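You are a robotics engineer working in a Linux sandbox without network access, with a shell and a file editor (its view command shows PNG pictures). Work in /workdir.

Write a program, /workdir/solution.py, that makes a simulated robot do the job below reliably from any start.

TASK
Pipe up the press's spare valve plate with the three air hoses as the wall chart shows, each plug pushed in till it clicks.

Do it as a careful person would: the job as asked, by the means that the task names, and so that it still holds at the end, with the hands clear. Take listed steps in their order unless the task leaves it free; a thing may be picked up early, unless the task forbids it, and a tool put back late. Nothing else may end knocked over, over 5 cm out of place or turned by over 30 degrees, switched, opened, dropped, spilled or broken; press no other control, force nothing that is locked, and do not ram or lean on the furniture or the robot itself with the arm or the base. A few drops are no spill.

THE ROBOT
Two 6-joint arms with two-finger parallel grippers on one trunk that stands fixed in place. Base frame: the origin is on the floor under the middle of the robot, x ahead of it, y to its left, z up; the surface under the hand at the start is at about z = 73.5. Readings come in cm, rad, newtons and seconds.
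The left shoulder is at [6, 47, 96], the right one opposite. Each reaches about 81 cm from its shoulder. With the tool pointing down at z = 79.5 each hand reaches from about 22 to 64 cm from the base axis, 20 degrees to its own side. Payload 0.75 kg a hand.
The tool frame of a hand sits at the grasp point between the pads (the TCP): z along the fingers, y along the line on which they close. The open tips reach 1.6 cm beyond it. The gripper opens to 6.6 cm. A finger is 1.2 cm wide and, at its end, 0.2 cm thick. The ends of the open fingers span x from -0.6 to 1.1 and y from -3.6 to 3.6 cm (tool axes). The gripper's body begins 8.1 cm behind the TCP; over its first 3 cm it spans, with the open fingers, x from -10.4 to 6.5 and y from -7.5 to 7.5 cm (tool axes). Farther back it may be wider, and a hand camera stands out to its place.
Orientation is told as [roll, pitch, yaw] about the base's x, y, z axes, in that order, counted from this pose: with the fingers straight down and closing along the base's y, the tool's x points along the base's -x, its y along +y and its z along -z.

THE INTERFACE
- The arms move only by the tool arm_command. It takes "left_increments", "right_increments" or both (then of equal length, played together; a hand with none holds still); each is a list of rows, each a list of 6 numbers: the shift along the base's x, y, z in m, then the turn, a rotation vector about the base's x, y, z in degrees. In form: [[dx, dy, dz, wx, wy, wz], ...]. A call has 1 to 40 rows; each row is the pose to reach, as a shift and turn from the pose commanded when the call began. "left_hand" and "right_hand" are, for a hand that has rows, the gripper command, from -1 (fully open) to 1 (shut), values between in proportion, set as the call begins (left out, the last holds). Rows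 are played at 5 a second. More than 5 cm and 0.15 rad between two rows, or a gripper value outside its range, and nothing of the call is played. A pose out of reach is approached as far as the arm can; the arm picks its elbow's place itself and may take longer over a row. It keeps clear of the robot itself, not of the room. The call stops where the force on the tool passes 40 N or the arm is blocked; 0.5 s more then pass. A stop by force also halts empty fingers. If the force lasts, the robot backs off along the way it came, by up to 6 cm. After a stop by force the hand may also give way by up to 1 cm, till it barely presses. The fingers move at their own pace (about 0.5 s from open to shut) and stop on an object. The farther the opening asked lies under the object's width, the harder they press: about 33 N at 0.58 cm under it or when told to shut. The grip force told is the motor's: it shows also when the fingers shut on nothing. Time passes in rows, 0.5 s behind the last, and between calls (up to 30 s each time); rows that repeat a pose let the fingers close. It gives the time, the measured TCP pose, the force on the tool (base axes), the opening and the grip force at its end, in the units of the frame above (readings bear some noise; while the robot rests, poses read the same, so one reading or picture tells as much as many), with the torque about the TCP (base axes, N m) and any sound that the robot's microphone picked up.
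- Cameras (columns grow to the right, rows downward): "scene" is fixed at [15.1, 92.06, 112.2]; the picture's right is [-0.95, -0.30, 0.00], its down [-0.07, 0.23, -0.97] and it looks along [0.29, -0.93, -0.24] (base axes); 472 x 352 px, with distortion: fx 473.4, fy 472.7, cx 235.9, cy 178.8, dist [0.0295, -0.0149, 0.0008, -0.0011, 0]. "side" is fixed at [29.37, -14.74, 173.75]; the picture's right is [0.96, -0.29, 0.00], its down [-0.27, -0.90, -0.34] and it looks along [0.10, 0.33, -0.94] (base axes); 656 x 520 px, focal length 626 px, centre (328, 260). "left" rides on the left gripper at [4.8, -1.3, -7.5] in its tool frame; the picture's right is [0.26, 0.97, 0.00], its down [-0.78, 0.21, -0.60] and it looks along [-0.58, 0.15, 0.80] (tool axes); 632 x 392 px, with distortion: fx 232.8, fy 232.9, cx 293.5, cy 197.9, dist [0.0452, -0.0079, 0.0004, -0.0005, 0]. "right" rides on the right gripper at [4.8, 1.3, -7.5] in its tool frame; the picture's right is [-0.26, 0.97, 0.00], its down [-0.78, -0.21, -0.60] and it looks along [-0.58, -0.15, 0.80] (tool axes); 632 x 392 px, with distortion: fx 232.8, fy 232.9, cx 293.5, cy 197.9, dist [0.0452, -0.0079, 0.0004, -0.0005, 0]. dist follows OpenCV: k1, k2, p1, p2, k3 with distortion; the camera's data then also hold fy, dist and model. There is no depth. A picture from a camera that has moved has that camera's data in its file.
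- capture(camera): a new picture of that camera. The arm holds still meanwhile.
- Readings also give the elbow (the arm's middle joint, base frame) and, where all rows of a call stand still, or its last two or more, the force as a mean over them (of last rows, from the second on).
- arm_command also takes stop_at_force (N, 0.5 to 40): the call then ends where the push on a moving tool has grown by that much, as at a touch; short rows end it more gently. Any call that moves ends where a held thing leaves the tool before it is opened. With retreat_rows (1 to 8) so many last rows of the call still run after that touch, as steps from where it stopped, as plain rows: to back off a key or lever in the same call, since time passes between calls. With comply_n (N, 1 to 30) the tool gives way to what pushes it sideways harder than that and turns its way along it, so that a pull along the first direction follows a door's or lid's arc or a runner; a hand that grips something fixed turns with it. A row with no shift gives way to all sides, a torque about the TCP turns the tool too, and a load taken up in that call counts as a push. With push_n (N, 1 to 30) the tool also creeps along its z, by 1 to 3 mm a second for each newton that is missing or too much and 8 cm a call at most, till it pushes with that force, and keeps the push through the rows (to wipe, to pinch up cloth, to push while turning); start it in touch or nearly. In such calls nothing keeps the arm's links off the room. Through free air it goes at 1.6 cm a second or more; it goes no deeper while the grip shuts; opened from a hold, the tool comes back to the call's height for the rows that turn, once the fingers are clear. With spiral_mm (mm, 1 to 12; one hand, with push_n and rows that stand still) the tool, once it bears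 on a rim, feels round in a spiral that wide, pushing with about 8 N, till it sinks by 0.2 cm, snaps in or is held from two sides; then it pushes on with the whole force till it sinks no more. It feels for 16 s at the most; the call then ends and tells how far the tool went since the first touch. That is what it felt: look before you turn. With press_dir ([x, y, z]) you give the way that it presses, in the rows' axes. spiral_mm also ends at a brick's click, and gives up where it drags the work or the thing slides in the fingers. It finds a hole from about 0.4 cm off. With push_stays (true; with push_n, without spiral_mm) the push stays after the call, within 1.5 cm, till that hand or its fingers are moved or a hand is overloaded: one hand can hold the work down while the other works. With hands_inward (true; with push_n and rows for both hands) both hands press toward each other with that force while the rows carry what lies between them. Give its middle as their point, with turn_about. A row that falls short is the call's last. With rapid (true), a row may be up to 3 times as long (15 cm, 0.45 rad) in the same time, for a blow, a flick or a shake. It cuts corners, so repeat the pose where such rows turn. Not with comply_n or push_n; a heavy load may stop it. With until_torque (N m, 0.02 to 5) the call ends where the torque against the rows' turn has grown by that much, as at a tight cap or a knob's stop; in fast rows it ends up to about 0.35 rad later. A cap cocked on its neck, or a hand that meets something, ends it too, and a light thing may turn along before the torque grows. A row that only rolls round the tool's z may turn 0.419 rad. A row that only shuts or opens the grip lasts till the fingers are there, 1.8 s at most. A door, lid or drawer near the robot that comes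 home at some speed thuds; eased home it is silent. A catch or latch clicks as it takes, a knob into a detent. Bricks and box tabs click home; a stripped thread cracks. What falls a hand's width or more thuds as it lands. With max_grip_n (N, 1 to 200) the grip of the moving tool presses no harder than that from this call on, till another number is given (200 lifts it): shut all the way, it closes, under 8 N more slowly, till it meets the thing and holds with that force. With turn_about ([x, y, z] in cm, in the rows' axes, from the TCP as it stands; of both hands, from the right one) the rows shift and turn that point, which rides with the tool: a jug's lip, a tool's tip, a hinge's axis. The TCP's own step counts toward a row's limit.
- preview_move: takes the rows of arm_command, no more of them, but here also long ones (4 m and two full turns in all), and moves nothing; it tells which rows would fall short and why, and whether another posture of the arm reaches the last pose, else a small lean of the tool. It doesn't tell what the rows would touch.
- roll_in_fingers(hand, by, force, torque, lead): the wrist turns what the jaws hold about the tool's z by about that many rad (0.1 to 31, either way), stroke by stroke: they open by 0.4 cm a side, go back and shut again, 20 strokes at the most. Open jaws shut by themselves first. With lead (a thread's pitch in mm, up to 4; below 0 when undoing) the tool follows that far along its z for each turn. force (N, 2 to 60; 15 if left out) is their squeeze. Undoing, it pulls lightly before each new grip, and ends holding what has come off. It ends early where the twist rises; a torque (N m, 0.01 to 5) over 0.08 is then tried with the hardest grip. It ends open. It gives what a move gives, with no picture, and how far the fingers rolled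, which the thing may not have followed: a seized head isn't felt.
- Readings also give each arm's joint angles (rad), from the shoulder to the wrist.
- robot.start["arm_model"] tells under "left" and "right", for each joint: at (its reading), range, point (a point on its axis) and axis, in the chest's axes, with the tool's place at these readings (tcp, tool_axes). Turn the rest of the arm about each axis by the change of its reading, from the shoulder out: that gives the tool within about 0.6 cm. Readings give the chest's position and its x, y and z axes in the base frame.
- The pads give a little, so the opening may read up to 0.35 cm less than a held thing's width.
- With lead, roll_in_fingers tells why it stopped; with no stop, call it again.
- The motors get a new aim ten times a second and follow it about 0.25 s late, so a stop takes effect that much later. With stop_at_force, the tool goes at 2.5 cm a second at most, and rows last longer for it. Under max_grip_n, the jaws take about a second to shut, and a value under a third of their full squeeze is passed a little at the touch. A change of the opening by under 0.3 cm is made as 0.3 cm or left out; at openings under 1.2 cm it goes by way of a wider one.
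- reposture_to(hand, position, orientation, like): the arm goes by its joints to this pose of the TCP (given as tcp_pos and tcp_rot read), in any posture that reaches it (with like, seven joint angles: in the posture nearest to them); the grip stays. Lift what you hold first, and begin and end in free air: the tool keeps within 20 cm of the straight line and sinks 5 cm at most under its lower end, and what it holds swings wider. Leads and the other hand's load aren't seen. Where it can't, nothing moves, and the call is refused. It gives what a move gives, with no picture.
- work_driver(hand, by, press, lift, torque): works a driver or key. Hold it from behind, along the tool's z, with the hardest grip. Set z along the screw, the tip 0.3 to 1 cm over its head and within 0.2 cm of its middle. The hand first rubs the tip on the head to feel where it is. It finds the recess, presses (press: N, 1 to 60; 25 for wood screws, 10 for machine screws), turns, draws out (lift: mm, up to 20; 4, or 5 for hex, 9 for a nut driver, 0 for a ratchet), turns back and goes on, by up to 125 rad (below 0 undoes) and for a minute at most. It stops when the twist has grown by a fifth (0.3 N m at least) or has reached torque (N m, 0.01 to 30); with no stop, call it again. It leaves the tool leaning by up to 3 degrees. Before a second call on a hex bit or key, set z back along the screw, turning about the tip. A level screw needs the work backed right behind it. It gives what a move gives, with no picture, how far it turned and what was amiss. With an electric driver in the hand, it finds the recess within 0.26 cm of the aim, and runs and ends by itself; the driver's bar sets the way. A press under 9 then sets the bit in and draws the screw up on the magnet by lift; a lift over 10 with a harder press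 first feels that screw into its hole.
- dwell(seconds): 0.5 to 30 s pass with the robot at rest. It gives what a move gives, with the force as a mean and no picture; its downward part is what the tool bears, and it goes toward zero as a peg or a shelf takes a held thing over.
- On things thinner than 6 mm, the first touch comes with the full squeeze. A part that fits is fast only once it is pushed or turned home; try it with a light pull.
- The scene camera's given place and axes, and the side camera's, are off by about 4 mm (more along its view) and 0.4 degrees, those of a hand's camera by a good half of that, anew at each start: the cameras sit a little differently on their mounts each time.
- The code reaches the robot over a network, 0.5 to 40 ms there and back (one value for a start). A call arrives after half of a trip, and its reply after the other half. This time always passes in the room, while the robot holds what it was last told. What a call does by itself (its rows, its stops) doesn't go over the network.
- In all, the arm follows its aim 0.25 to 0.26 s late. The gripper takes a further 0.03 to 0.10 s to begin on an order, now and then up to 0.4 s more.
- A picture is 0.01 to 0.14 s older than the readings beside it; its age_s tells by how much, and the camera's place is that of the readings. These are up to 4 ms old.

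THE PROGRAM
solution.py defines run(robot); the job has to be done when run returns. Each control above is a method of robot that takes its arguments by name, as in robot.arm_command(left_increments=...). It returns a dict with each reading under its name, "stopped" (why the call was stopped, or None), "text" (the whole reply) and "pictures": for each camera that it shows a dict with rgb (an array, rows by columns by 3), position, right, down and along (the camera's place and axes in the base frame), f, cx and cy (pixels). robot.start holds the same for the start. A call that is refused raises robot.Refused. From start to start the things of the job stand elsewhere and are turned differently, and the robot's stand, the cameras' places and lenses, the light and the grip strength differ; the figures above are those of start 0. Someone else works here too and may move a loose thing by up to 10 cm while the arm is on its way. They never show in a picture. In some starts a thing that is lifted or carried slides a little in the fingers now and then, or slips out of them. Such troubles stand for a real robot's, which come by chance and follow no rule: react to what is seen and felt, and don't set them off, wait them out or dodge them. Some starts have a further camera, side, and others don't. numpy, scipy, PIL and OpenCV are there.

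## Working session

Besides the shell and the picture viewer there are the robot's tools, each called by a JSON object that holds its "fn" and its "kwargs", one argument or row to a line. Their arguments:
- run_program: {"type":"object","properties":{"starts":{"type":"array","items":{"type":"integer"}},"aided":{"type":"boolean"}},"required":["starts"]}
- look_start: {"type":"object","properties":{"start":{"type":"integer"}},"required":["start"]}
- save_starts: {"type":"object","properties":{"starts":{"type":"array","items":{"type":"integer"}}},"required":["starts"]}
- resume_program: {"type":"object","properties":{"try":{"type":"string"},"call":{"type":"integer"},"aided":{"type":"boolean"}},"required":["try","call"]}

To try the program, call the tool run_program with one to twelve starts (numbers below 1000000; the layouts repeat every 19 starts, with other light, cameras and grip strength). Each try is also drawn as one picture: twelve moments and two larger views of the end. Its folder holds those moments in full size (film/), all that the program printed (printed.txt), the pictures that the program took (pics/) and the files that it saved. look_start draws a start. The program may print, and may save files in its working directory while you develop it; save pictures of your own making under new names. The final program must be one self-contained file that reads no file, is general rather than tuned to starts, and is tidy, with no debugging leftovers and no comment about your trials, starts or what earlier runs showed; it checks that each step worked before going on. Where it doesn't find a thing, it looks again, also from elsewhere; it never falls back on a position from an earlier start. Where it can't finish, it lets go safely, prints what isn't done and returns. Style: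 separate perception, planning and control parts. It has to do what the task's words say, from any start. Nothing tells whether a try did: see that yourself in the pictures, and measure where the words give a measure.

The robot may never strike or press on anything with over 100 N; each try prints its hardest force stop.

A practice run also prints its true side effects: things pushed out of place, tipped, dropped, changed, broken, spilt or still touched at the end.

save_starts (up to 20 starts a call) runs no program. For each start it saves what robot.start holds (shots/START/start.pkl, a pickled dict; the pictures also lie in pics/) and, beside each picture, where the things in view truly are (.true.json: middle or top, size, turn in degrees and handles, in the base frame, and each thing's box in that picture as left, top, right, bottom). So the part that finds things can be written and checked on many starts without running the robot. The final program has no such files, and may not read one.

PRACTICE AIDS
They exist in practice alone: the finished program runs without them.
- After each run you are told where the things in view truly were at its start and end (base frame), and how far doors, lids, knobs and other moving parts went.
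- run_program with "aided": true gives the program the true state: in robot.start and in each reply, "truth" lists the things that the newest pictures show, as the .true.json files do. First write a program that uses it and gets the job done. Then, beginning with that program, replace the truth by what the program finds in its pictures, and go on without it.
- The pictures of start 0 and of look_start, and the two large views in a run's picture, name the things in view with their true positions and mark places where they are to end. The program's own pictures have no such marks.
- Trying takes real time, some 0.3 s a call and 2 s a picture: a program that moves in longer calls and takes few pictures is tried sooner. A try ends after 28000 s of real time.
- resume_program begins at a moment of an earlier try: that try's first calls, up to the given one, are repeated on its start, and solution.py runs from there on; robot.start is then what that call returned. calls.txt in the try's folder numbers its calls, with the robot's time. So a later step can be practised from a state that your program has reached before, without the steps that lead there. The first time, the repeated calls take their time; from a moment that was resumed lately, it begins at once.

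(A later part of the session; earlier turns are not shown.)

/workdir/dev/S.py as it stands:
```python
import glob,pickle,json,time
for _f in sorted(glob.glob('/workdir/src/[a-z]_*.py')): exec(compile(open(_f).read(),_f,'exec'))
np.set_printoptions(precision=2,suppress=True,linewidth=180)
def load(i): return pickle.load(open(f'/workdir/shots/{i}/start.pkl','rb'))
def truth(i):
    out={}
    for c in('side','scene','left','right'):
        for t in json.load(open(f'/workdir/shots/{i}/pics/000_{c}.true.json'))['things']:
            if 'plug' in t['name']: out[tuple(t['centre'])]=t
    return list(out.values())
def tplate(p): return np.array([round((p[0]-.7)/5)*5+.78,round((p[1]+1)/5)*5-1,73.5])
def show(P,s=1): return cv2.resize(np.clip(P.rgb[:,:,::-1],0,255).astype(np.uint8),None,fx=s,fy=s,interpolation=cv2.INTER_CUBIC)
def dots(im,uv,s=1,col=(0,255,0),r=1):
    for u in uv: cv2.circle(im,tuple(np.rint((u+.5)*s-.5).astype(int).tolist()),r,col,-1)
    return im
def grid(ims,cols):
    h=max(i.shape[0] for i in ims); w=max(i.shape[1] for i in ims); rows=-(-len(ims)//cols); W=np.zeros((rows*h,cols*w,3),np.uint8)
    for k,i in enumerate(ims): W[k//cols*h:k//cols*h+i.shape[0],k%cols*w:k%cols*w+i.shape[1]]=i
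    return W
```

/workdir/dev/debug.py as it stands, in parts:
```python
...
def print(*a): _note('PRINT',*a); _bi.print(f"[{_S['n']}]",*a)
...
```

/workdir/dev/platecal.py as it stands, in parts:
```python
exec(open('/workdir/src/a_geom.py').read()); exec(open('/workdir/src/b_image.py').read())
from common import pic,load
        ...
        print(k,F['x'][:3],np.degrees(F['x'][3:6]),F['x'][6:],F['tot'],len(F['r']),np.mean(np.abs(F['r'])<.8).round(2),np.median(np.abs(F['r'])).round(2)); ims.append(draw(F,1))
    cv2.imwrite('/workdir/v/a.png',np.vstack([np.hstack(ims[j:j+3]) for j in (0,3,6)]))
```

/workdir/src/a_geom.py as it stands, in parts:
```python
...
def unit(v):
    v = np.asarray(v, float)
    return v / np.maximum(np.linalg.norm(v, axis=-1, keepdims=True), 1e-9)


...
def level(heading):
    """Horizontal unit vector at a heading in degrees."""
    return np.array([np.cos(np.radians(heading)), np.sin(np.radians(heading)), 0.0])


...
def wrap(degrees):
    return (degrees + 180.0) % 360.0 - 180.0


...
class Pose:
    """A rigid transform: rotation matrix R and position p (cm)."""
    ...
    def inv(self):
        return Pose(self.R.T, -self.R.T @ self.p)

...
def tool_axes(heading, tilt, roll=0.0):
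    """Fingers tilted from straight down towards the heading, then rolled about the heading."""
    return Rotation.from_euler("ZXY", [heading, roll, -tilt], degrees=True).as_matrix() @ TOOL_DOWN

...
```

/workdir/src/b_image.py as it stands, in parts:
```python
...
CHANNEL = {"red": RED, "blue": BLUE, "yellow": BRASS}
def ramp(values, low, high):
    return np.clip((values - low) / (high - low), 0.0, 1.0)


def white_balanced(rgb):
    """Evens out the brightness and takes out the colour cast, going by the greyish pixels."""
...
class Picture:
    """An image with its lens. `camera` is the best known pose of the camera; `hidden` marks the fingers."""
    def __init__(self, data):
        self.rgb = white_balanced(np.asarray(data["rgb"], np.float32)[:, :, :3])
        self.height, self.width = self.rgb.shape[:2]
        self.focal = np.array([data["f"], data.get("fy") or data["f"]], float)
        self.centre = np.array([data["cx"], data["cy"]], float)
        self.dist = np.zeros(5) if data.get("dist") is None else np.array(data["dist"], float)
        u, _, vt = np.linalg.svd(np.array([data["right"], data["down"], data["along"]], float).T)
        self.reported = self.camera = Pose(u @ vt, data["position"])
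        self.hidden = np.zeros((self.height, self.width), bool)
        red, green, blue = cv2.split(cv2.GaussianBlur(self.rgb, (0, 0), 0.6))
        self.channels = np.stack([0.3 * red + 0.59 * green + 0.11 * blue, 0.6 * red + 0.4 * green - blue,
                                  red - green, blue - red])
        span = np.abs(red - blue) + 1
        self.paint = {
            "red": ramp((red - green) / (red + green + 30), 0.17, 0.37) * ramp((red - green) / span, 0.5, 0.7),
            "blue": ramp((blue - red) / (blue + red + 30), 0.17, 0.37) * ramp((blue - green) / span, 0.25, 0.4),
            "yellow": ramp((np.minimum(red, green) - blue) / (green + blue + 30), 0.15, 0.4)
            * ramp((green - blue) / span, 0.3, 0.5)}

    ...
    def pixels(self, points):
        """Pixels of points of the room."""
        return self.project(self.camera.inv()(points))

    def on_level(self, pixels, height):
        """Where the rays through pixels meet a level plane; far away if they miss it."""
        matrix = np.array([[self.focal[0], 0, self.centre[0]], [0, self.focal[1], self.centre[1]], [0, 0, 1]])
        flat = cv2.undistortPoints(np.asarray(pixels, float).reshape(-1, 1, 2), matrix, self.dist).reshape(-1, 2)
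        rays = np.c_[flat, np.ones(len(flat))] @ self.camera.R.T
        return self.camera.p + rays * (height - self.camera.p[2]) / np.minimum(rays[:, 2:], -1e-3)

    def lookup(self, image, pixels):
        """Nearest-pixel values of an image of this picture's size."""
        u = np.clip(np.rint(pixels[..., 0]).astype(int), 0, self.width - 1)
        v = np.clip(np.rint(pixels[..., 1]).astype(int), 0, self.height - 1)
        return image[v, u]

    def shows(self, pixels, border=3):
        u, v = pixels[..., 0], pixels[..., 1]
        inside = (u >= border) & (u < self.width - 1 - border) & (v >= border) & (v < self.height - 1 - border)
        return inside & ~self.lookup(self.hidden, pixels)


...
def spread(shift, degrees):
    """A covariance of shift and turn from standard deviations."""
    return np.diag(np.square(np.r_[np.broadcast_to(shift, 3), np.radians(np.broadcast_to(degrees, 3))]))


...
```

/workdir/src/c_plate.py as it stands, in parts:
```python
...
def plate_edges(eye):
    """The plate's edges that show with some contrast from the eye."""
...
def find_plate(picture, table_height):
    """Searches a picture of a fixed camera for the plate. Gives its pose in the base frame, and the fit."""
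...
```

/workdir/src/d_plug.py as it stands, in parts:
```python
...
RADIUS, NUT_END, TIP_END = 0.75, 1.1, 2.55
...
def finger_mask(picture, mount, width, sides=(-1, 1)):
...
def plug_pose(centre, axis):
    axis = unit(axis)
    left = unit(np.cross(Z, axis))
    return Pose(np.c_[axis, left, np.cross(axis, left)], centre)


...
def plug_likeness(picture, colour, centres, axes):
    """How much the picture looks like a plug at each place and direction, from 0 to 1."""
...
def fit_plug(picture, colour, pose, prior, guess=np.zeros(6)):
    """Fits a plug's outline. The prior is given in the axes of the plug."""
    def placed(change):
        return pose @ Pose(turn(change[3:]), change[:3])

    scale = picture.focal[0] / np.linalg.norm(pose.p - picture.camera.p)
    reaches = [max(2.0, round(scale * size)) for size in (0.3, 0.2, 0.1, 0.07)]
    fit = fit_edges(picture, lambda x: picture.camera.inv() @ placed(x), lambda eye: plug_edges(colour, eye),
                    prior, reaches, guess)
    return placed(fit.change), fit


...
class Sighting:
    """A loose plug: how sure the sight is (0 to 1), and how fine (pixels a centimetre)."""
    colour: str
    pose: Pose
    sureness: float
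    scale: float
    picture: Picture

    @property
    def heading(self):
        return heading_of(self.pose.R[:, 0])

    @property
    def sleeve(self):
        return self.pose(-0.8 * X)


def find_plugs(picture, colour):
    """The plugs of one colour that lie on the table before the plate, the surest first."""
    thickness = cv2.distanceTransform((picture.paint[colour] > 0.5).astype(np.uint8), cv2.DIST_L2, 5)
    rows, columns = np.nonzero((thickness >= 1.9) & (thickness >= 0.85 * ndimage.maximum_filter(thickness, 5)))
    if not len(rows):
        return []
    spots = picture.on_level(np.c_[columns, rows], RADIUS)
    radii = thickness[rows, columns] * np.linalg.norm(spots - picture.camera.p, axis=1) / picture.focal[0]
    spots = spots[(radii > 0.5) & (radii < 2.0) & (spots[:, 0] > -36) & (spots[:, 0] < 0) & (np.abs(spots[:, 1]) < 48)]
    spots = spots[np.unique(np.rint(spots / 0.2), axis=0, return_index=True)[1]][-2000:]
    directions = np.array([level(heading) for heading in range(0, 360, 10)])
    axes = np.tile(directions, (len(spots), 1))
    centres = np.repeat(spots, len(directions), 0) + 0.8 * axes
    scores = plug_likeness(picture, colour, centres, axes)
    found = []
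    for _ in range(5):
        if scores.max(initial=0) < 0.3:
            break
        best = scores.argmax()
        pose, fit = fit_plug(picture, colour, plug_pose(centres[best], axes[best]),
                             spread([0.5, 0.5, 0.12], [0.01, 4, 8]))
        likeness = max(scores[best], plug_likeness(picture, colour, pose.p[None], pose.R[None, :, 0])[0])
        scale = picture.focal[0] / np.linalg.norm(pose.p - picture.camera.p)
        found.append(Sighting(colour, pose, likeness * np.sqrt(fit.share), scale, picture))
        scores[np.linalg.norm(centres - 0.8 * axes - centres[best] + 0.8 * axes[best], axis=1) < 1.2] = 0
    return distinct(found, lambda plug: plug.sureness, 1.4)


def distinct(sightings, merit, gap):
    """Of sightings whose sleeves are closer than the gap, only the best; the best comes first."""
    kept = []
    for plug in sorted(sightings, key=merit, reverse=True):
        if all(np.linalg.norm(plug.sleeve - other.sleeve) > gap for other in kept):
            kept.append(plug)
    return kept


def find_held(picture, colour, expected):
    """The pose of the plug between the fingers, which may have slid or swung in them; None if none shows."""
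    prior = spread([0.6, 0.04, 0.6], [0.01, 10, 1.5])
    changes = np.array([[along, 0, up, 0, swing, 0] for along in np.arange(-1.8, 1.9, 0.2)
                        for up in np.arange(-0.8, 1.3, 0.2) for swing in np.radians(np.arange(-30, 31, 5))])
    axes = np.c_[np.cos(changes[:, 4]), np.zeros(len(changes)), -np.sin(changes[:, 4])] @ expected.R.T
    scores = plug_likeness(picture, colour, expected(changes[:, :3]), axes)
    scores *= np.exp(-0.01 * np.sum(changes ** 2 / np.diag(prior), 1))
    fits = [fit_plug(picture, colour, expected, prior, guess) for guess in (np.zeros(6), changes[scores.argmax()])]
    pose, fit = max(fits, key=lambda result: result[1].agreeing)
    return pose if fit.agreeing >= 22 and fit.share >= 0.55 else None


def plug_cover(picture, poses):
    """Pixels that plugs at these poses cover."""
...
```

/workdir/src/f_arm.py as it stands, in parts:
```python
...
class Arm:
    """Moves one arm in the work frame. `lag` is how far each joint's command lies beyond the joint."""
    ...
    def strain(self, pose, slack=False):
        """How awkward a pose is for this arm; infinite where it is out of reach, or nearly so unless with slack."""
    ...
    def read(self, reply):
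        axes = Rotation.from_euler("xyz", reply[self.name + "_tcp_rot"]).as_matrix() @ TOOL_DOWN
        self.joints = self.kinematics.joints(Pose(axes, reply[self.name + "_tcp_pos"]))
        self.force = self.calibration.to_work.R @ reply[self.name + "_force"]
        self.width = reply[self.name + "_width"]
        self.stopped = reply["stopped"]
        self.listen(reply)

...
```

```bash
cd /workdir; cat runs/010_start3/pics/003_left.json | head -c 600; echo; python - <<'E'
s=open('src/d_plug.py').read()
a=s.index("def find_plugs("); b=s.index("def distinct(")
s=s[:a]+'''def axis_at(heading, pitch):
    return level(heading) * np.cos(np.radians(pitch)) + Z * np.sin(np.radians(pitch))


def plug_guesses(picture, colour):
    """Places and directions that a plug may have, going by where the paint is as thick as a sleeve."""
    paint = (picture.paint[colour] > 0.5) & ~picture.hidden
    thickness = cv2.distanceTransform(paint.astype(np.uint8), cv2.DIST_L2, 5)
    rows, columns = np.nonzero((thickness >= 1.9) & (thickness >= 0.85 * ndimage.maximum_filter(thickness, 5)))
    centres, axes = [np.zeros((0, 3))], [np.zeros((0, 3))]
    for height in (RADIUS, 1.8, 3.2, 4.6, 6.2) if len(rows) else ():
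        spots = picture.on_level(np.c_[columns, rows], height)
        radii = thickness[rows, columns] * np.linalg.norm(spots - picture.camera.p, axis=1) / picture.focal[0]
        low, high = (0.5, 2.0) if height == RADIUS else (0.55, 1.2)
        spots = spots[(radii > low) & (radii < high) & (np.abs(spots[:, :2] - [-19, 0]) < [18, 45]).all(1)]
        spots = spots[np.unique(np.rint(spots / 0.25), axis=0, return_index=True)[1]]
        spots = spots[::len(spots) // 400 + 1]
        pitches = [pitch for pitch in (0, -20, -45, -65, 25) if height + axis_at(0, pitch)[2] * 3.3 > 0.2
                   and height - axis_at(0, pitch)[2] * 1.7 > 0.5]
        directions = np.array([axis_at(heading, pitch) for heading in range(0, 360, 10) for pitch in pitches])
        axes.append(np.tile(directions, (len(spots), 1)))
        centres.append(np.repeat(spots, len(directions), 0) + 0.8 * axes[-1])
    return np.concatenate(centres), np.concatenate(axes)


def fit_loose_plug(picture, colour, guesses):
    """The best fit from the guesses; a plug that may well lie flat on the table is taken to do so."""
    fits = []
    for pose in guesses:
        ray = (pose.p - picture.camera.p) @ pose.R
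        prior = spread(0.4, [0.01, 12, 8]) + block_diag(0.06 ** 2 * np.outer(ray, ray), np.zeros((3, 3)))
        fits.append(fit_plug(picture, colour, pose, prior))
    pose, fit = max(fits, key=lambda result: result[1].share * np.sqrt(result[1].agreeing))
    distance = np.linalg.norm(pose.p - picture.camera.p)
    if pose.p[2] - RADIUS < 0.2 + distance ** 2 / 600 and abs(pose.R[2, 0]) < 0.08 + distance / 150:
        flat = plug_pose(picture.on_level(picture.pixels(pose(-0.8 * X)), RADIUS)[0], pose.R[:, 0] * [1, 1, 0])
        lying = fit_plug(picture, colour, flat @ Pose(p=0.8 * X), spread([0.5, 0.5, 0.12], [0.01, 4, 8]))
        if lying[1].share > 0.85 * fit.share:
            return lying
    return pose, fit


def find_plugs(picture, colour):
    """The loose plugs of one colour before the plate, on the table or above it; the surest comes first."""
    centres, axes = plug_guesses(picture, colour)
    if not len(centres):
        return []
    batches = np.array_split(np.arange(len(centres)), len(centres) // 5000 + 1)
    scores = np.concatenate([plug_likeness(picture, colour, centres[batch], axes[batch]) for batch in batches])
    lying = centres[:, 2] < RADIUS + 0.01
    lying &= axes[:, 2] == 0
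    rays = unit(centres - 0.8 * axes - picture.camera.p)
    found = []
    while len(found) < 5 and scores.max() > 0.3:
        best = scores.argmax()
        distance = np.linalg.norm(centres[best] - picture.camera.p)
        near = np.linalg.norm(rays - rays[best], axis=1) * distance < 1.2
        guesses = {best, (scores * near * lying).argmax()} if (near & lying).any() else {best}
        pose, fit = fit_loose_plug(picture, colour, [plug_pose(centres[k], axes[k]) for k in guesses])
        likeness = max(scores[best], plug_likeness(picture, colour, pose.p[None], pose.R[None, :, 0])[0])
        found.append(Sighting(colour, pose, likeness * np.sqrt(fit.share), picture.focal[0] / distance, picture))
        scores[near] = 0
    return distinct(found, lambda plug: plug.sureness, 1.4)


'''+s[b:]
open('src/d_plug.py','w').write(s)
E
cat > dev/R.py <<'E'
from S import *
import os
def looks(run):
    d=f'/workdir/runs/{run}'; L=[l for l in pickle.load(open(d+'/log.pkl','rb')) if l['kind']=='look']
    F=sorted(f for f in os.listdir(d+'/pics') if f.endswith(('left.png','right.png')) and not f.startswith('000'))
    F.sort(key=lambda f:int(f.split('_')[0]))
    for l,f in zip(L,F): l['file']=d+'/pics/'+f
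    return L
def pic(l):
    data=json.load(open(l['file'][:-3]+'json')); data['rgb']=cv2.imread(l['file'])[:,:,::-1]
    P=Picture(data); P.camera=Pose(*l['cam']); P.hidden=finger_mask(P,Pose(*l['mount']),l['width'])|plug_cover(P,[Pose(*p) for p in l['seated']]); return P
def tplugs(l):
    out=[]
    for t in l['truth'] or []:
        if 'plug' in t['name']:
            c=np.array(t['centre'])-l['off']
            if c[0]<-2.5: out.append((t['name'].split()[0],c,wrap(t['yaw']+90),t['tilt']-90))
    return out
E
cat > dev/u8.py <<'E'
from R import *
import sys
t0=time.time(); n=0
for l in looks(sys.argv[1]):
    if l['hold'] or not(int(sys.argv[2])<=l['n']<=int(sys.argv[3])): continue
    P=pic(l); n+=1
    for col in CHANNEL:
        TT=[t for t in tplugs(l) if t[0]==col]
        for s in find_plugs(P,col):
            if s.sureness<.3: continue
            t=min(TT,key=lambda t:np.linalg.norm(t[1]-s.pose.p),default=None); pt=np.degrees(np.arcsin(s.pose.R[2,0]))
            if t is None or np.linalg.norm(t[1]-s.pose.p)>0.35 or abs(pt-t[3])>6 or t[1][2]>1: print(l['n'],l['arm'],col,s.pose.p,round(s.heading),round(pt),'s %.2f sc %.0f'%(s.sureness,s.scale),t and t[1:])
print(n,time.time()-t0)
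E
cd dev; python u8.py 010_start3 0 600 | cut -c1-140 | head -70
```

```text
{"position": [25.02, 30.66, 112.55], "right": [-0.2499, 0.9672, -0.0455], "down": [0.6612, 0.2048, 0.7217], "along": [0.7073, 0.1503, -0.6906], "f": 232.8, "cx": 293.5, "cy": 197.9, "fy": 232.9, "dist": [0.0452, -0.0079, 0.0004, -0.0005, 0], "model": "radial", "age_s": 0.041}
3 left blue [-19.    -0.89  -0.12] -17 -46 s 0.81 sc 6 (array([-19.08,  -0.6 ,   0.8 ]), 2.0, -3)
3 left blue [-20.75  -0.47   1.48] -147 -56 s 0.31 sc 6 (array([-19.08,  -0.6 ,   0.8 ]), 2.0, -3)
3 left yellow [-14.37 -19.26   1.17] -25 -43 s 0.65 sc 5 (array([-13.88, -19.2 ,   0.7 ]), 36.0, 0)
4 right blue [-19.24  -0.56   0.7 ] 24 -33 s 0.67 sc 5 (array([-19.08,  -0.6 ,   0.8 ]), 2.0, -3)
4 right yellow [-16.39 -20.61   3.16] -136 -24 s 0.36 sc 6 (array([-13.88, -19.2 ,   0.7 ]), 36.0, 0)
7 left yellow [-13.96 -19.7    0.46] 58 19 s 0.79 sc 13 (array([-13.88, -19.2 ,   0.7 ]), 36.0, 0)
9 left yellow [-13.84 -19.4    0.59] 83 30 s 0.38 sc 14 (array([-13.88, -19.2 ,   0.7 ]), 36.0, 0)
73 left blue [-24.21  19.01  -0.88] 53 -21 s 0.53 sc 6 (array([-24.08,  19.3 ,   0.7 ]), 56.0, 0)
74 right yellow [-15.72 -20.33   1.86] -133 -44 s 0.61 sc 6 (array([-13.88, -19.2 ,   0.7 ]), 36.0, 0)
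77 left red [-0.72 11.86  0.77] 14 5 s 0.30 sc 9 (array([-10.08,  26.4 ,   0.7 ]), 34.0, 0)
81 left blue [-15.43  16.11   0.44] 62 -15 s 0.49 sc 20 (array([-15.88,  16.4 ,   0.9 ]), 71.0, -8)
184 left blue [-16.46  13.52   1.46] 72 -32 s 0.80 sc 6 (array([-16.38,  13.8 ,   1.2 ]), 88.0, -1)
184 left blue [-15.57   7.4    0.29] -2 -61 s 0.41 sc 6 (array([-11.88,   8.1 ,   0.9 ]), 4.0, -7)
185 right blue [-16.19  14.17   0.74] 86 -3 s 0.60 sc 5 (array([-16.38,  13.8 ,   1.2 ]), 88.0, -1)
185 right blue [-15.8    7.42   0.76] -53 4 s 0.33 sc 5 (array([-11.88,   8.1 ,   0.9 ]), 4.0, -7)
185 right yellow [-19.87  -9.98   0.01] 34 21 s 0.96 sc 6 (array([-20.28, -10.3 ,   0.7 ]), 36.0, 0)
185 right yellow [-15.08 -19.43   3.57] 32 -18 s 0.70 sc 6 (array([-13.88, -19.2 ,   0.7 ]), 36.0, 0)
185 right yellow [-14.69 -19.89   0.74] -145 10 s 0.49 sc 6 (array([-13.88, -19.2 ,   0.7 ]), 36.0, 0)
188 left red [-1.17 19.25  0.74] 24 6 s 0.32 sc 5 (array([-9.88, 26.5 ,  0.7 ]), 38.0, 0)
188 left blue [-11.7    8.54   0.69] 41 -21 s 0.62 sc 7 (array([-11.88,   8.1 ,   0.9 ]), 4.0, -7)
190 left red [ 3.04 26.79 -0.85] 25 11 s 0.40 sc 5 (array([-9.88, 26.5 ,  0.7 ]), 38.0, 0)
296 left blue [-16.48  13.51   1.59] 73 -32 s 0.81 sc 6 (array([-16.38,  13.8 ,   1.2 ]), 87.0, 0)
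296 left blue [-16.58   7.09  -1.88] -174 -8 s 0.33 sc 6 (array([-11.88,   8.1 ,   0.9 ]), 4.0, -7)
297 right blue [-16.17  14.13   0.75] 86 -3 s 0.55 sc 5 (array([-16.38,  13.8 ,   1.2 ]), 87.0, 0)
297 right blue [-15.89   7.4    0.75] -53 6 s 0.35 sc 5 (array([-11.88,   8.1 ,   0.9 ]), 4.0, -7)
297 right yellow [-13.94 -14.95   4.77] -13 -19 s 0.78 sc 6 (array([-12.28, -13.9 ,   0.7 ]), -21.0, 0)
300 left blue [-16.15  14.17   0.73] 87 0 s 0.98 sc 11 (array([-16.38,  13.8 ,   1.2 ]), 87.0, 0)
300 left yellow [-12.58 -13.58   0.81] 141 16 s 0.35 sc 12 (array([-12.28, -13.9 ,   0.7 ]), -21.0, 0)
302 left blue [-16.17  14.31   0.77] 88 0 s 0.96 sc 14 (array([-16.38,  13.8 ,   1.2 ]), 87.0, 0)
304 left blue [-16.21  14.31   0.85] 88 1 s 0.86 sc 15 (array([-16.38,  13.8 ,   1.2 ]), 87.0, 0)
340 left blue [-15.98  13.61   0.28] 76 -27 s 0.81 sc 6 (array([-16.38,  13.8 ,   1.2 ]), 88.0, 0)
340 left blue [-18.08   8.53   3.43] 177 -14 s 0.32 sc 6 (array([-16.38,  13.8 ,   1.2 ]), 88.0, 0)
341 right blue [-16.16  14.12   0.74] 86 -3 s 0.70 sc 5 (array([-16.38,  13.8 ,   1.2 ]), 88.0, 0)
341 right blue [-16.68   8.35   0.62] 76 -15 s 0.34 sc 5 (array([-11.88,   8.1 ,   0.9 ]), 4.0, -7)
341 right yellow [-13.72 -13.16   2.34] 115 -30 s 0.50 sc 6 (array([-11.78, -14.1 ,   0.7 ]), -47.0, 0)
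383 left blue [-14.85  15.78   1.24] 65 -34 s 0.70 sc 6 (array([-14.78,  16.1 ,   1.2 ]), 78.0, -1)
383 left blue [-16.17   9.96   0.77] -165 -6 s 0.34 sc 6 (array([-11.38,   9.7 ,   0.9 ]), -6.0, -8)
384 right blue [-14.54  16.48   0.73] 77 -3 s 0.61 sc 4 (array([-14.78,  16.1 ,   1.2 ]), 78.0, -1)
384 right yellow [-13.23 -14.71   3.66] -32 -24 s 0.74 sc 6 (array([-11.78, -14.1 ,   0.7 ]), -47.0, 0)
384 right yellow [-11.24 -14.49   0.76] -41 -7 s 0.50 sc 6 (array([-11.78, -14.1 ,   0.7 ]), -47.0, 0)
425 left blue [-14.82  15.76   1.16] 66 -35 s 0.70 sc 6 (array([-14.78,  16.1 ,   1.2 ]), 78.0, -1)
425 left blue [-11.25   9.66   0.75] -7 -2 s 0.66 sc 5 (array([-11.38,   9.7 ,   0.9 ]), -6.0, -8)
425 left blue [-16.16  10.01   0.76] -166 -5 s 0.34 sc 6 (array([-11.38,   9.7 ,   0.9 ]), -6.0, -8)
426 right red [-15.2   11.89   0.74] -180 5 s 0.31 sc 5 None
426 right red [-16.42  16.01   0.75] 90 1 s 0.30 sc 4 None
426 right blue [-14.55  16.4    0.73] 77 -6 s 0.68 sc 5 (array([-14.78,  16.1 ,   1.2 ]), 78.0, -1)
426 right blue [-15.98  12.32   0.77] 85 5 s 0.32 sc 5 (array([-14.78,  16.1 ,   1.2 ]), 78.0, -1)
429 left blue [-14.73  16.33   0.74] 78 -1 s 0.97 sc 13 (array([-14.78,  16.1 ,   1.2 ]), 78.0, -1)
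429 left blue [-11.66   9.7    1.51] 4 -4 s 0.35 sc 16 (array([-11.38,   9.7 ,   0.9 ]), -6.0, -8)
431 left blue [-14.76  16.27   0.81] 78 1 s 1.00 sc 16 (array([-14.78,  16.1 ,   1.2 ]), 78.0, -1)
431 left blue [-11.73  10.35   0.8 ] 18 -1 s 0.33 sc 22 (array([-11.38,   9.7 ,   0.9 ]), -6.0, -8)
433 left blue [-14.75  16.23   0.82] 78 0 s 0.99 sc 18 (array([-14.78,  16.1 ,   1.2 ]), 78.0, -1)
503 left red [-6.77  8.69  0.74] -119 -6 s 0.32 sc 5 None
503 left blue [-7.21  2.26  0.75] -76 -5 s 0.86 sc 5 (array([-9.48,  3.  ,  4.4 ]), -80.0, -2)
503 left blue [-9.54  6.07  2.6 ] 16 -63 s 0.34 sc 5 (array([-9.48,  3.  ,  4.4 ]), -80.0, -2)
504 right red [-10.45   5.5    2.85] 57 -41 s 0.35 sc 5 None
504 right blue [-6.99  5.95  0.77] -73 -9 s 0.92 sc 5 (array([-9.48,  3.  ,  4.4 ]), -80.0, -2)
504 right blue [-18.3    5.39   5.88] 59 -61 s 0.38 sc 5 (array([-9.48,  3.  ,  4.4 ]), -80.0, -2)
504 right yellow [-6.54  5.09  0.3 ] 39 -49 s 0.39 sc 5 None
507 left blue [-9.17  1.88  3.63] -78 1 s 0.68 sc 13 (array([-9.48,  3.  ,  4.4 ]), -80.0, -2)
510 left red [-6.84  8.71  0.75] -120 -9 s 0.33 sc 5 None
510 left blue [-7.23  2.28  0.75] -77 -5 s 0.87 sc 5 (array([-9.48,  3.  ,  4.4 ]), -80.0, -2)
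510 left blue [-10.5    6.4    4.61] 0 -55 s 0.40 sc 5 (array([-9.48,  3.  ,  4.4 ]), -80.0, -2)
511 right blue [-7.82  5.81  1.88] 6 -50 s 0.91 sc 5 (array([-9.48,  3.  ,  4.4 ]), -80.0, -2)
511 right blue [-12.52   2.88   7.8 ] 139 24 s 0.30 sc 5 (array([-9.48,  3.  ,  4.4 ]), -80.0, -2)
511 right yellow [-6.52  5.15  0.32] 40 -48 s 0.36 sc 5 None
514 left red [-7.79  6.15  1.55] -72 -13 s 0.31 sc 15 None
514 left blue [-9.24  2.11  3.79] -78 0 s 0.65 sc 13 (array([-9.48,  3.  ,  4.4 ]), -80.0, -2)
514 left blue [-7.69 -4.42  0.29] -80 -26 s 0.38 sc 9 (array([-9.48,  3.  ,  4.4 ]), -80.0, -2)
517 left red [-5.9  11.58  0.74] 81 2 s 0.32 sc 5 None
```

```bash
cd /workdir/dev; cat > u9.py <<'E'
from R import *
import sys
L={l['n']:l for l in looks(sys.argv[1])}; ims=[]
for a in sys.argv[2:]:
    n,col,x,y,z=a.split(','); l=L[int(n)]; P=pic(l); c=np.array([float(x),float(y),float(z)]); u=P.pixels(c); r=int(4*P.focal[0]/np.linalg.norm(c-P.camera.p))
    im=show(P); pm=np.repeat((P.paint[col]*255).astype(np.uint8)[...,None],3,2); pm[P.hidden]//=3
    for I in(im,pm):
        ims.append(cv2.resize(cv2.getRectSubPix(I,(2*r,2*r),(float(u[0]),float(u[1]))),(200,200),interpolation=cv2.INTER_CUBIC))
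cv2.imwrite('/workdir/v/a.png',grid(ims,8))
E
python u9.py 010_start3 3,yellow,-13.9,-19.2,.7 4,yellow,-13.9,-19.2,.7 74,yellow,-13.9,-19.2,.7 7,yellow,-13.9,-19.2,.7 184,blue,-16.4,13.8,1.2 185,blue,-11.9,8.1,.9 507,blue,-9.5,3,4.4 341,yellow,-11.8,-14.1,.7
```

```text
(no output)
```

View /workdir/v/a.png

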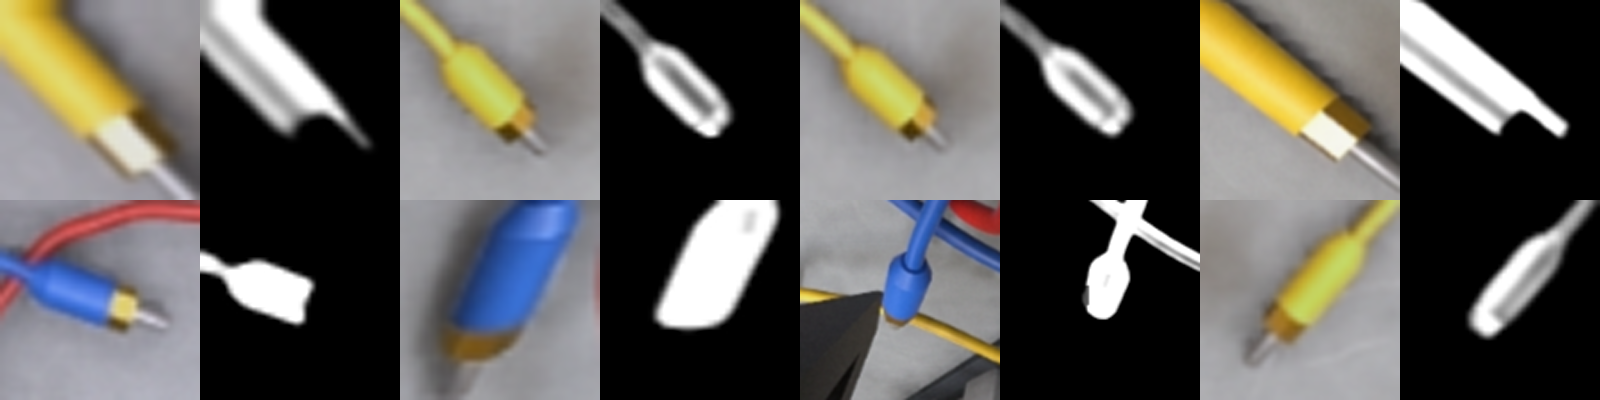

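```bash
cd /workdir/dev; python - <<'E'
from R import *
L={l['n']:l for l in looks('010_start3')}
for n,c in((3,(-14.5,-19.7,1.1)),(4,(-14.5,-19.7,1.1)),(341,(-12.3,-13.5,1.1))):
    l=L[n]; P=pic(l); u=np.rint(P.pixels(np.array(c))).astype(int); raw=cv2.imread(l['file'])[:,:,::-1]
    print(n,'gain',(P.rgb.sum((0,1))/raw.sum((0,1))), 'raw',raw[u[1],u[0]-5:u[0]+6:2].tolist(),'table',raw[u[1]+14,u[0]-14],P.rgb[u[1]+14,u[0]-14])
E
```

```text
3 gain [0.89 0.89 0.95] raw [[251, 221, 87], [255, 236, 95], [255, 244, 111], [255, 238, 104], [255, 223, 75], [243, 198, 48]] table [188 186 183] [166.64 165.18 174.49]
4 gain [0.79 0.86 0.94] raw [[255, 219, 63], [255, 236, 85], [255, 249, 113], [255, 251, 118], [255, 238, 91], [252, 219, 76]] table [219 199 186] [172.03 171.04 174.05]
341 gain [0.77 0.85 0.92] raw [[249, 203, 52], [255, 236, 82], [255, 249, 103], [255, 248, 99], [250, 226, 97], [212, 184, 127]] table [196 175 163] [151.85 148.24 150.08]
```

```bash
cd /workdir; python - <<'E'
s=open('src/b_image.py').read()
s=s.replace('''        self.rgb = white_balanced(np.asarray(data["rgb"], np.float32)[:, :, :3])
''','''        raw = np.asarray(data["rgb"], np.float32)[:, :, :3]
        self.rgb = white_balanced(raw)
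''')
s=s.replace('''        span = np.abs(red - blue) + 1
''','''        span = np.abs(red - blue) + 1
        glare = 1 + 0.7 * ramp(raw[:, :, :2].min(2), 200, 250)  # overexposed yellow looks pale
''')
s=s.replace('"yellow": ramp((np.minimum(red, green) - blue) /','"yellow": ramp(glare * (np.minimum(red, green) - blue) /')
open('src/b_image.py','w').write(s)
s=open('src/d_plug.py').read()
a=s.index("def plug_guesses("); b=s.index("def distinct(")
s=s[:a]+'''def paint_depth(picture, colour):
    """How many pixels deep each pixel lies in paint of that colour."""
    paint = (picture.paint[colour] > 0.5) & ~picture.hidden
    return cv2.distanceTransform(paint.astype(np.uint8), cv2.DIST_L2, 5)


def sleeve_spots(picture, others, colour):
    """Points before the plate where a picture shows paint as thick as a sleeve, and the others don't gainsay it."""
    depth = paint_depth(picture, colour)
    rows, columns = np.nonzero((depth >= 1.9) & (depth >= 0.85 * ndimage.maximum_filter(depth, 5)))
    if not len(rows):
        return np.zeros((0, 3))
    heights = np.arange(RADIUS, 7.5, 0.6 if others else 1.2)
    spots = np.concatenate([picture.on_level(np.c_[columns, rows], height) for height in heights])
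    radii = np.tile(depth[rows, columns], len(heights)) / picture.scale(spots)
    spots = spots[(radii > 0.45) & (radii < 1.4) & (np.abs(spots[:, :2] - [-19, 0]) < [18, 45]).all(1)]
    for other in others:
        pixels = other.pixels(spots)
        thick = other.lookup(paint_depth(other, colour), pixels) > 0.3 * other.scale(spots)
        spots = spots[thick | ~other.shows(pixels) | (spots[:, 2] < RADIUS + 0.1)]
    return spots[np.unique(np.rint(spots / 0.25), axis=0, return_index=True)[1]]


def plug_guesses(spots):
    """Centres and directions of plugs that have their sleeves at the spots and don't reach into the table."""
    directions = np.array([axis_at(heading, pitch) for heading in range(0, 360, 10) for pitch in (0, -20, -40, -60, 20)])
    axes, spots = np.tile(directions, (len(spots), 1)), np.repeat(spots, len(directions), 0)
    keep = (spots[:, 2] + 3.3 * axes[:, 2] > 0.1) & (spots[:, 2] - 1.7 * axes[:, 2] > 0.4)
    return (spots + 0.8 * axes)[keep], axes[keep]


def joint_likeness(pictures, colour, centres, axes):
    """The mean likeness in the pictures that show the place; the sharper views count for more."""
    weights = np.array([picture.shows(picture.pixels(centres - 0.8 * axes)) * picture.scale(centres) ** 2 + 1e-6
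                        for picture in pictures])
    likeness = np.array([plug_likeness(picture, colour, centres, axes) for picture in pictures])
    return np.sum(weights * likeness, 0) / np.sum(weights, 0)


def settle_plug(pictures, colour, guess):
    """Refines a guess in the picture that shows it best. A plug that may well lie flat is taken to do so."""
    picture = max(pictures, key=lambda picture: picture.shows(picture.pixels(guess.p)) * picture.scale(guess.p))
    scale, ray = picture.scale(guess.p), unit(guess.p - picture.camera.p) @ guess.R
    close = scale > 9
    depth = block_diag(np.outer(ray, ray), np.zeros((3, 3))) if close else 0
    pose, fit = fit_plug(picture, colour, guess, spread(0.3, [0.01, 12 if close else 4, 6]) + depth)
    if pose.p[2] - RADIUS < 5 / scale and abs(pose.R[2, 0]) < 1.8 / scale:
        spot = picture.on_level(picture.pixels(pose(-0.8 * X)), RADIUS)[0]
        flat = plug_pose(spot, pose.R[:, 0] * [1, 1, 0]) @ Pose(p=0.8 * X)
        lying = fit_plug(picture, colour, flat, spread([0.5, 0.5, 0.12], [0.01, 4, 8]))
        if lying[1].share > 0.85 * fit.share:
            pose, fit = lying
    return pose, fit.share, picture


def find_plugs(pictures, colour, near=None):
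    """The loose plugs of one colour, on the table or above it; the surest comes first. `near`: (point, radius)."""
    spots = np.concatenate([sleeve_spots(picture, [other for other in pictures if other is not picture], colour)
                            for picture in pictures])
    if near:
        spots = spots[np.linalg.norm(spots - near[0], axis=1) < near[1] + 0.6]
    if not len(spots):
        return []
    centres, axes = plug_guesses(spots[::len(spots) // 900 + 1])
    batches = np.array_split(np.arange(len(centres)), len(centres) // 5000 + 1)
    scores = np.concatenate([joint_likeness(pictures, colour, centres[batch], axes[batch]) for batch in batches])
    ranks = scores * np.where(centres[:, 2] > RADIUS + 0.1, 0.93, 1) * np.where(axes[:, 2] != 0, 0.93, 1)
    found = []
    while len(found) < 5 and ranks.max() > 0.3:
        best = ranks.argmax()
        pose, share, picture = settle_plug(pictures, colour, plug_pose(centres[best], axes[best]))
        likeness = max(scores[best], joint_likeness(pictures, colour, pose.p[None], pose.R[None, :, 0])[0])
        found.append(Sighting(colour, pose, likeness * np.sqrt(share), picture))
        for view in pictures:
            sleeves = view.pixels(centres - 0.8 * axes)
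            taken = np.linalg.norm(sleeves - sleeves[best], axis=1) < 1.2 * view.scale(centres[best])
            ranks[taken & (view is picture or view.shows(sleeves[best]))] = 0
    return distinct(found, 1.4)


def distinct(sightings, gap):
    """Of sightings whose sleeves are closer than the gap, only the surest; the surest comes first."""
    kept = []
    for plug in sorted(sightings, key=lambda plug: plug.sureness, reverse=True):
        if all(np.linalg.norm(plug.sleeve - other.sleeve) > gap for other in kept):
            kept.append(plug)
    return kept


'''+s[s.index("def find_held("):]
s=s.replace('''    """A loose plug: how sure the sight is (0 to 1), and how fine (pixels a centimetre)."""''','''    """A loose plug, and how sure the sight is (0 to 1)."""''').replace("    scale: float\n","")
s=s.replace('''    scale = picture.focal[0] / np.linalg.norm(pose.p - picture.camera.p)
    reaches = [max(2.0, round(scale * size))''','''    reaches = [max(2.0, round(picture.scale(pose.p) * size))''')
open('src/d_plug.py','w').write(s)
s=open('src/b_image.py').read()
s=s.replace('''    def on_level(self''','''    def scale(self, points):
        """Pixels a centimetre at points of the room."""
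        return self.focal[0] / np.maximum((points - self.camera.p) @ self.camera.R[:, 2], 1.0)

    def on_level(self''')
open('src/b_image.py','w').write(s)
E
cat > dev/u8.py <<'E'
from R import *
import sys
t0=time.time(); n=0; L=[l for l in looks(sys.argv[1]) if not l['hold'] and int(sys.argv[2])<=l['n']<=int(sys.argv[3])]; k=0; ok=0
while k<len(L):
    l=L[k]; G=[l]; k+=1
    if k<len(L) and L[k]['n']==l['n']+1 and L[k]['arm']!=l['arm']: G.append(L[k]); k+=1
    PP=[pic(g) for g in G]; n+=1; TA=sum((tplugs(g) for g in G),[])
    for col in CHANNEL:
        TT=[t for t in TA if t[0]==col]
        for s in find_plugs(PP,col):
            if s.sureness<.35: continue
            t=min(TT,key=lambda t:np.linalg.norm(t[1]-s.pose.p),default=None); pt=np.degrees(np.arcsin(s.pose.R[2,0]))
            if t is None or np.linalg.norm(t[1]-s.pose.p)>0.45 or abs(pt-t[3])>8 or abs(wrap(s.heading-t[2]))>8 or t[1][2]>1.5: print(l['n'],len(G),col,s.pose.p,round(s.heading),round(pt),'s %.2f sc %.0f'%(s.sureness,s.picture.scale(s.pose.p)),t and t[1:])
            else: ok+=1
print(n,ok,time.time()-t0)
E
cd dev; python u8.py 010_start3 0 530 | cut -c1-140 | head -60
```

```text
3 2 blue [-20.64   0.78   5.21] -26 -55 s 0.89 sc 8 (array([-19.08,  -0.6 ,   0.8 ]), 2.0, -3)
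3 2 blue [-21.38  11.34   5.77] 6 -33 s 0.89 sc 8 (array([-19.68,  11.3 ,   0.7 ]), 7.0, 0)
3 2 blue [-20.45  -2.74   4.4 ] 26 -43 s 0.56 sc 9 (array([-19.08,  -0.6 ,   0.8 ]), 2.0, -3)
3 2 yellow [-20.85 -11.01   2.6 ] 40 -28 s 0.94 sc 8 (array([-20.28, -10.3 ,   0.7 ]), 36.0, 0)
3 2 yellow [-14.64 -19.55   2.61] 30 1 s 0.36 sc 8 (array([-13.88, -19.2 ,   0.7 ]), 36.0, 0)
7 1 red [-14.19  -4.81   3.87] 2 -71 s 0.36 sc 17 (array([-10.38,  -5.5 ,   0.7 ]), -12.0, 0)
7 1 yellow [-15.16 -20.43   0.55] -91 -35 s 0.74 sc 16 (array([-13.88, -19.2 ,   0.7 ]), 36.0, 0)
9 1 yellow [-13.58 -19.     0.67] -60 -26 s 0.39 sc 19 (array([-13.88, -19.2 ,   0.7 ]), 36.0, 0)
73 2 yellow [-20.18 -10.41   1.93] 39 -31 s 0.62 sc 8 (array([-20.28, -10.3 ,   0.7 ]), 36.0, 0)
184 2 blue [-16.83  13.72   2.45] 85 -4 s 0.91 sc 7 (array([-16.38,  13.8 ,   1.2 ]), 88.0, -1)
184 2 blue [-18.29   8.17   5.47] 21 -66 s 0.52 sc 9 (array([-16.38,  13.8 ,   1.2 ]), 88.0, -1)
188 1 blue [-12.78   6.91   1.63] 42 -22 s 0.62 sc 7 (array([-11.88,   8.1 ,   0.9 ]), 4.0, -7)
188 1 yellow [-14.76 -18.89   1.98] -7 -45 s 0.40 sc 16 (array([-13.88, -19.2 ,   0.7 ]), 36.0, 0)
296 2 blue [-16.58  13.75   1.87] 85 -4 s 0.92 sc 6 (array([-16.38,  13.8 ,   1.2 ]), 87.0, 0)
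296 2 blue [-18.29   8.15   5.44] 18 -67 s 0.53 sc 9 (array([-16.38,  13.8 ,   1.2 ]), 87.0, 0)
300 1 blue [-16.16  14.15   0.76] 87 0 s 0.93 sc 13 (array([-16.38,  13.8 ,   1.2 ]), 87.0, 0)
300 1 yellow [-12.95 -13.15   1.33] -65 -48 s 0.61 sc 17 (array([-12.28, -13.9 ,   0.7 ]), -21.0, 0)
302 1 blue [-16.17  14.31   0.77] 88 0 s 0.94 sc 18 (array([-16.38,  13.8 ,   1.2 ]), 87.0, 0)
304 1 blue [-16.21  14.31   0.85] 88 1 s 0.77 sc 21 (array([-16.38,  13.8 ,   1.2 ]), 87.0, 0)
340 2 blue [-16.85  13.43   2.61] 71 -36 s 0.93 sc 7 (array([-16.38,  13.8 ,   1.2 ]), 88.0, 0)
383 2 blue [-16.26  15.65   4.7 ] 79 -4 s 0.66 sc 7 (array([-14.78,  16.1 ,   1.2 ]), 78.0, -1)
383 2 blue [-15.35  14.61   2.52] 77 -6 s 0.46 sc 8 (array([-14.78,  16.1 ,   1.2 ]), 78.0, -1)
383 2 blue [-17.86  10.85   6.68] -10 -48 s 0.39 sc 7 (array([-14.78,  16.1 ,   1.2 ]), 78.0, -1)
425 2 blue [-16.2   15.6    4.73] 80 -3 s 0.67 sc 7 (array([-14.78,  16.1 ,   1.2 ]), 78.0, -1)
425 2 blue [-15.35  14.55   2.47] 76 -8 s 0.52 sc 8 (array([-14.78,  16.1 ,   1.2 ]), 78.0, -1)
429 1 blue [-14.73  16.33   0.74] 78 -1 s 0.97 sc 13 (array([-14.78,  16.1 ,   1.2 ]), 78.0, -1)
503 2 blue [-9.32  3.08  4.32] -77 -5 s 0.78 sc 7 (array([-9.48,  3.  ,  4.4 ]), -80.0, -2)
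503 2 blue [-8.1   5.37  2.3 ] -24 -43 s 0.45 sc 6 (array([-9.48,  3.  ,  4.4 ]), -80.0, -2)
507 1 blue [-9.22  2.12  3.77] -78 0 s 0.68 sc 14 (array([-9.48,  3.  ,  4.4 ]), -80.0, -2)
510 2 blue [-9.48  3.07  4.5 ] -72 -12 s 0.67 sc 7 (array([-9.48,  3.  ,  4.4 ]), -80.0, -2)
510 2 blue [-8.44  4.21  2.96] -77 -6 s 0.54 sc 7 (array([-9.48,  3.  ,  4.4 ]), -80.0, -2)
514 1 blue [-9.22  2.02  3.73] -78 0 s 0.66 sc 13 (array([-9.48,  3.  ,  4.4 ]), -80.0, -2)
517 2 blue [-9.36  3.05  4.37] -77 -4 s 0.73 sc 7 (array([-9.48,  3.  ,  4.4 ]), -80.0, -2)
517 2 blue [-7.77  5.69  1.82] -29 -44 s 0.55 sc 6 (array([-9.48,  3.  ,  4.4 ]), -80.0, -2)
521 1 blue [-9.23  2.12  3.77] -79 1 s 0.64 sc 14 (array([-9.48,  3.  ,  4.4 ]), -80.0, -2)
523 1 red [-2.01  7.72 -1.46] 29 -2 s 0.41 sc 22 None
523 1 blue [-9.29  2.86  4.23] -79 -1 s 0.81 sc 24 (array([-9.48,  3.  ,  4.4 ]), -80.0, -2)
526 2 blue [-9.34  3.08  4.34] -78 -5 s 0.80 sc 7 (array([-9.48,  3.  ,  4.4 ]), -80.0, -2)
526 2 blue [-8.06  5.41  2.27] -23 -44 s 0.46 sc 6 (array([-9.48,  3.  ,  4.4 ]), -80.0, -2)
530 1 blue [-9.25  2.1   3.77] -78 1 s 0.66 sc 14 (array([-9.48,  3.  ,  4.4 ]), -80.0, -2)
530 1 blue [-8.11 -2.49  1.09] -75 -34 s 0.39 sc 10 (array([-9.48,  3.  ,  4.4 ]), -80.0, -2)
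37 58 16.329235792160034
```

```bash
cd /workdir; python - <<'E'
s=open('src/d_plug.py').read()
a=s.index("def joint_likeness("); b=s.index("def settle_plug(")
s=s[:a]+'''def joint_likeness(pictures, colour, centres, axes):
    """The mean likeness in the pictures; the sharper views, and those that show the place, count for more."""
    total = weights = 0
    for picture in pictures:
        shown = picture.shows(picture.pixels(centres - 0.8 * axes))
        weight = np.where(shown, 1, 0.4) * (centres - picture.camera.p).__pow__(2).sum(1) ** -1.5
        total += weight * np.where(shown, plug_likeness(picture, colour, centres, axes), 0.3)
        weights += weight
    return total / weights


'''.replace("(centres - picture.camera.p).__pow__(2).sum(1) ** -1.5","np.linalg.norm(centres - picture.camera.p, axis=1) ** -3").replace("np.where(shown, 1, 0.4) * np.linalg.norm(centres - picture.camera.p, axis=1) ** -3","np.where(shown, 1, 0.4) / np.linalg.norm(centres - picture.camera.p, axis=1) ** 3")+s[b:]
s=s.replace("np.where(centres[:, 2] > RADIUS + 0.1, 0.93, 1) * np.where(axes[:, 2] != 0, 0.93, 1)","np.where(centres[:, 2] > RADIUS + 0.1, 0.88, 1) * (1 - 0.25 * np.abs(axes[:, 2]))")
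a=s.index("        for view in pictures:\n            sleeves"); b=s.index("    return distinct(found, 1.4)")
s=s[:a]+'''        ranks[np.linalg.norm(centres - centres[best], axis=1) < 1.2] = 0
        for view in pictures:
            sleeves = view.pixels(centres - 0.8 * axes)
            ranks[view.shows(sleeves) & view.lookup(plug_cover(view, [pose]), sleeves)] = 0
'''+s[b:]
s=s.replace("while len(found) < 5 and ranks.max() > 0.3:","while len(found) < 4 and ranks.max() > 0.3:")
open('src/d_plug.py','w').write(s)
E
cd dev; python u8.py 010_start3 0 512 | cut -c1-140 | head -60
```

```text
3 2 blue [-20.64   0.78   5.21] -26 -55 s 0.76 sc 8 (array([-19.08,  -0.6 ,   0.8 ]), 2.0, -3)
3 2 blue [-20.45  -2.74   4.4 ] 26 -43 s 0.48 sc 9 (array([-19.08,  -0.6 ,   0.8 ]), 2.0, -3)
9 1 yellow [-13.58 -19.     0.67] -60 -26 s 0.39 sc 19 (array([-13.88, -19.2 ,   0.7 ]), 36.0, 0)
81 1 blue [-15.44  16.14   0.45] 63 -14 s 0.47 sc 18 (array([-15.88,  16.4 ,   0.9 ]), 71.0, -8)
184 2 blue [-16.16  13.8    0.74] 85 -5 s 0.79 sc 6 (array([-16.38,  13.8 ,   1.2 ]), 88.0, -1)
184 2 blue [-18.29   8.17   5.47] 21 -66 s 0.48 sc 9 (array([-16.38,  13.8 ,   1.2 ]), 88.0, -1)
188 1 blue [-12.78   6.91   1.63] 42 -22 s 0.62 sc 7 (array([-11.88,   8.1 ,   0.9 ]), 4.0, -7)
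296 2 blue [-16.58  13.75   1.87] 85 -4 s 0.82 sc 6 (array([-16.38,  13.8 ,   1.2 ]), 87.0, 0)
296 2 blue [-18.42   8.12   5.88] -35 -62 s 0.41 sc 9 (array([-16.38,  13.8 ,   1.2 ]), 87.0, 0)
300 1 blue [-16.15  14.17   0.73] 87 0 s 0.93 sc 13 (array([-16.38,  13.8 ,   1.2 ]), 87.0, 0)
300 1 yellow [-12.95 -13.15   1.33] -65 -48 s 0.61 sc 17 (array([-12.28, -13.9 ,   0.7 ]), -21.0, 0)
302 1 blue [-16.17  14.31   0.77] 88 0 s 0.94 sc 18 (array([-16.38,  13.8 ,   1.2 ]), 87.0, 0)
304 1 blue [-16.21  14.31   0.85] 88 1 s 0.77 sc 21 (array([-16.38,  13.8 ,   1.2 ]), 87.0, 0)
340 2 blue [-16.16  14.12   0.74] 86 -3 s 0.77 sc 8 (array([-16.38,  13.8 ,   1.2 ]), 88.0, 0)
383 2 blue [-14.54  16.48   0.74] 77 -3 s 0.63 sc 8 (array([-14.78,  16.1 ,   1.2 ]), 78.0, -1)
425 2 blue [-14.55  16.4    0.73] 77 -6 s 0.63 sc 7 (array([-14.78,  16.1 ,   1.2 ]), 78.0, -1)
429 1 blue [-14.73  16.33   0.74] 78 -1 s 0.97 sc 13 (array([-14.78,  16.1 ,   1.2 ]), 78.0, -1)
503 2 blue [-9.87  3.5   4.92] -92 16 s 0.61 sc 7 (array([-9.48,  3.  ,  4.4 ]), -80.0, -2)
507 1 red [-6.81  8.46 -3.94] 106 0 s 0.36 sc 16 None
507 1 blue [-9.22  2.12  3.77] -78 0 s 0.68 sc 14 (array([-9.48,  3.  ,  4.4 ]), -80.0, -2)
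510 2 blue [-9.4   3.01  4.42] -78 -4 s 0.71 sc 7 (array([-9.48,  3.  ,  4.4 ]), -80.0, -2)
31 59 15.220340251922607
```

```bash
cd /workdir/dev; cat > u10.py <<'E'
from S import *
class Rb: pass
arms={}
for i in(7,3,14,0):
    s=load(i); r=Rb(); r.start=s; pl,_=find_plate(Picture(s['pictures']['scene']),73.5); arms[i]=[Arm(r,n,Pose(p=pl.p).inv()) for n in('left','right')]
G=np.array([[x,y,.75] for x in np.arange(-28,-3,2) for y in np.arange(-32,31,2)])
for k,name,y in((0,'left',13),(1,'right',-16)):
  a=arms[0][k]; P=Picture(s['pictures'][name]); res=[]
  for w in(6.6,0):
    P.hidden=finger_mask(P,a.mount,w)
    for x,z,h,t in itertools.product((-30,-26,-22,-18),(30,34,38),(-30,-15,0,15,30),(-20,-10,0,10)):
        T=Pose(tool_axes(h,t),[x,y,z]); P.camera=T@a.mount
        cov=P.shows(P.pixels(G),8).mean(); E=plate_edges(P.camera.p); n=P.shows(P.pixels(E.point)).sum()
        res.append((cov,n,w,x,z,h,t,[round(float(arms[i][k].strain(T)),1) for i in arms]))
  for r in sorted([r for r in res if r[1]>130 and max(r[7])<3],key=lambda r:-r[0])[:7]: print(name,'%.2f'%r[0],r[1:])
  print([r for r in res if r[2:7]==(6.6,-26,30,0,10)])
E
python u10.py
```

```text
left 0.91 (np.int64(166), 0, -26, 38, -30, 10, [0.0, 0.0, 0.0, 0.0])
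left 0.88 (np.int64(408), 6.6, -30, 38, -15, 10, [0.0, 0.0, 0.0, 0.0])
left 0.87 (np.int64(251), 0, -26, 38, -15, 10, [0.0, 0.0, 0.0, 0.0])
left 0.85 (np.int64(132), 0, -26, 34, -30, 10, [0.0, 0.0, 0.0, 0.0])
left 0.84 (np.int64(194), 0, -22, 34, -30, 10, [0.0, 0.0, 0.0, 0.0])
left 0.84 (np.int64(286), 0, -22, 38, -30, 10, [0.0, 0.0, 0.0, 0.0])
left 0.83 (np.int64(365), 6.6, -22, 38, -15, 0, [0.0, 0.0, 0.0, 0.0])
[(np.float64(0.6850961538461539), np.int64(307), 6.6, -26, 30, 0, 10, [0.0, 0.0, 0.0, 0.0])]
right 0.69 (np.int64(422), 6.6, -30, 30, 30, 10, [0.0, 2.4, 0.0, 0.2])
[(np.float64(0.7163461538461539), np.int64(226), 6.6, -26, 30, 0, 10, [0.0, inf, 0.0, 1.2])]
```

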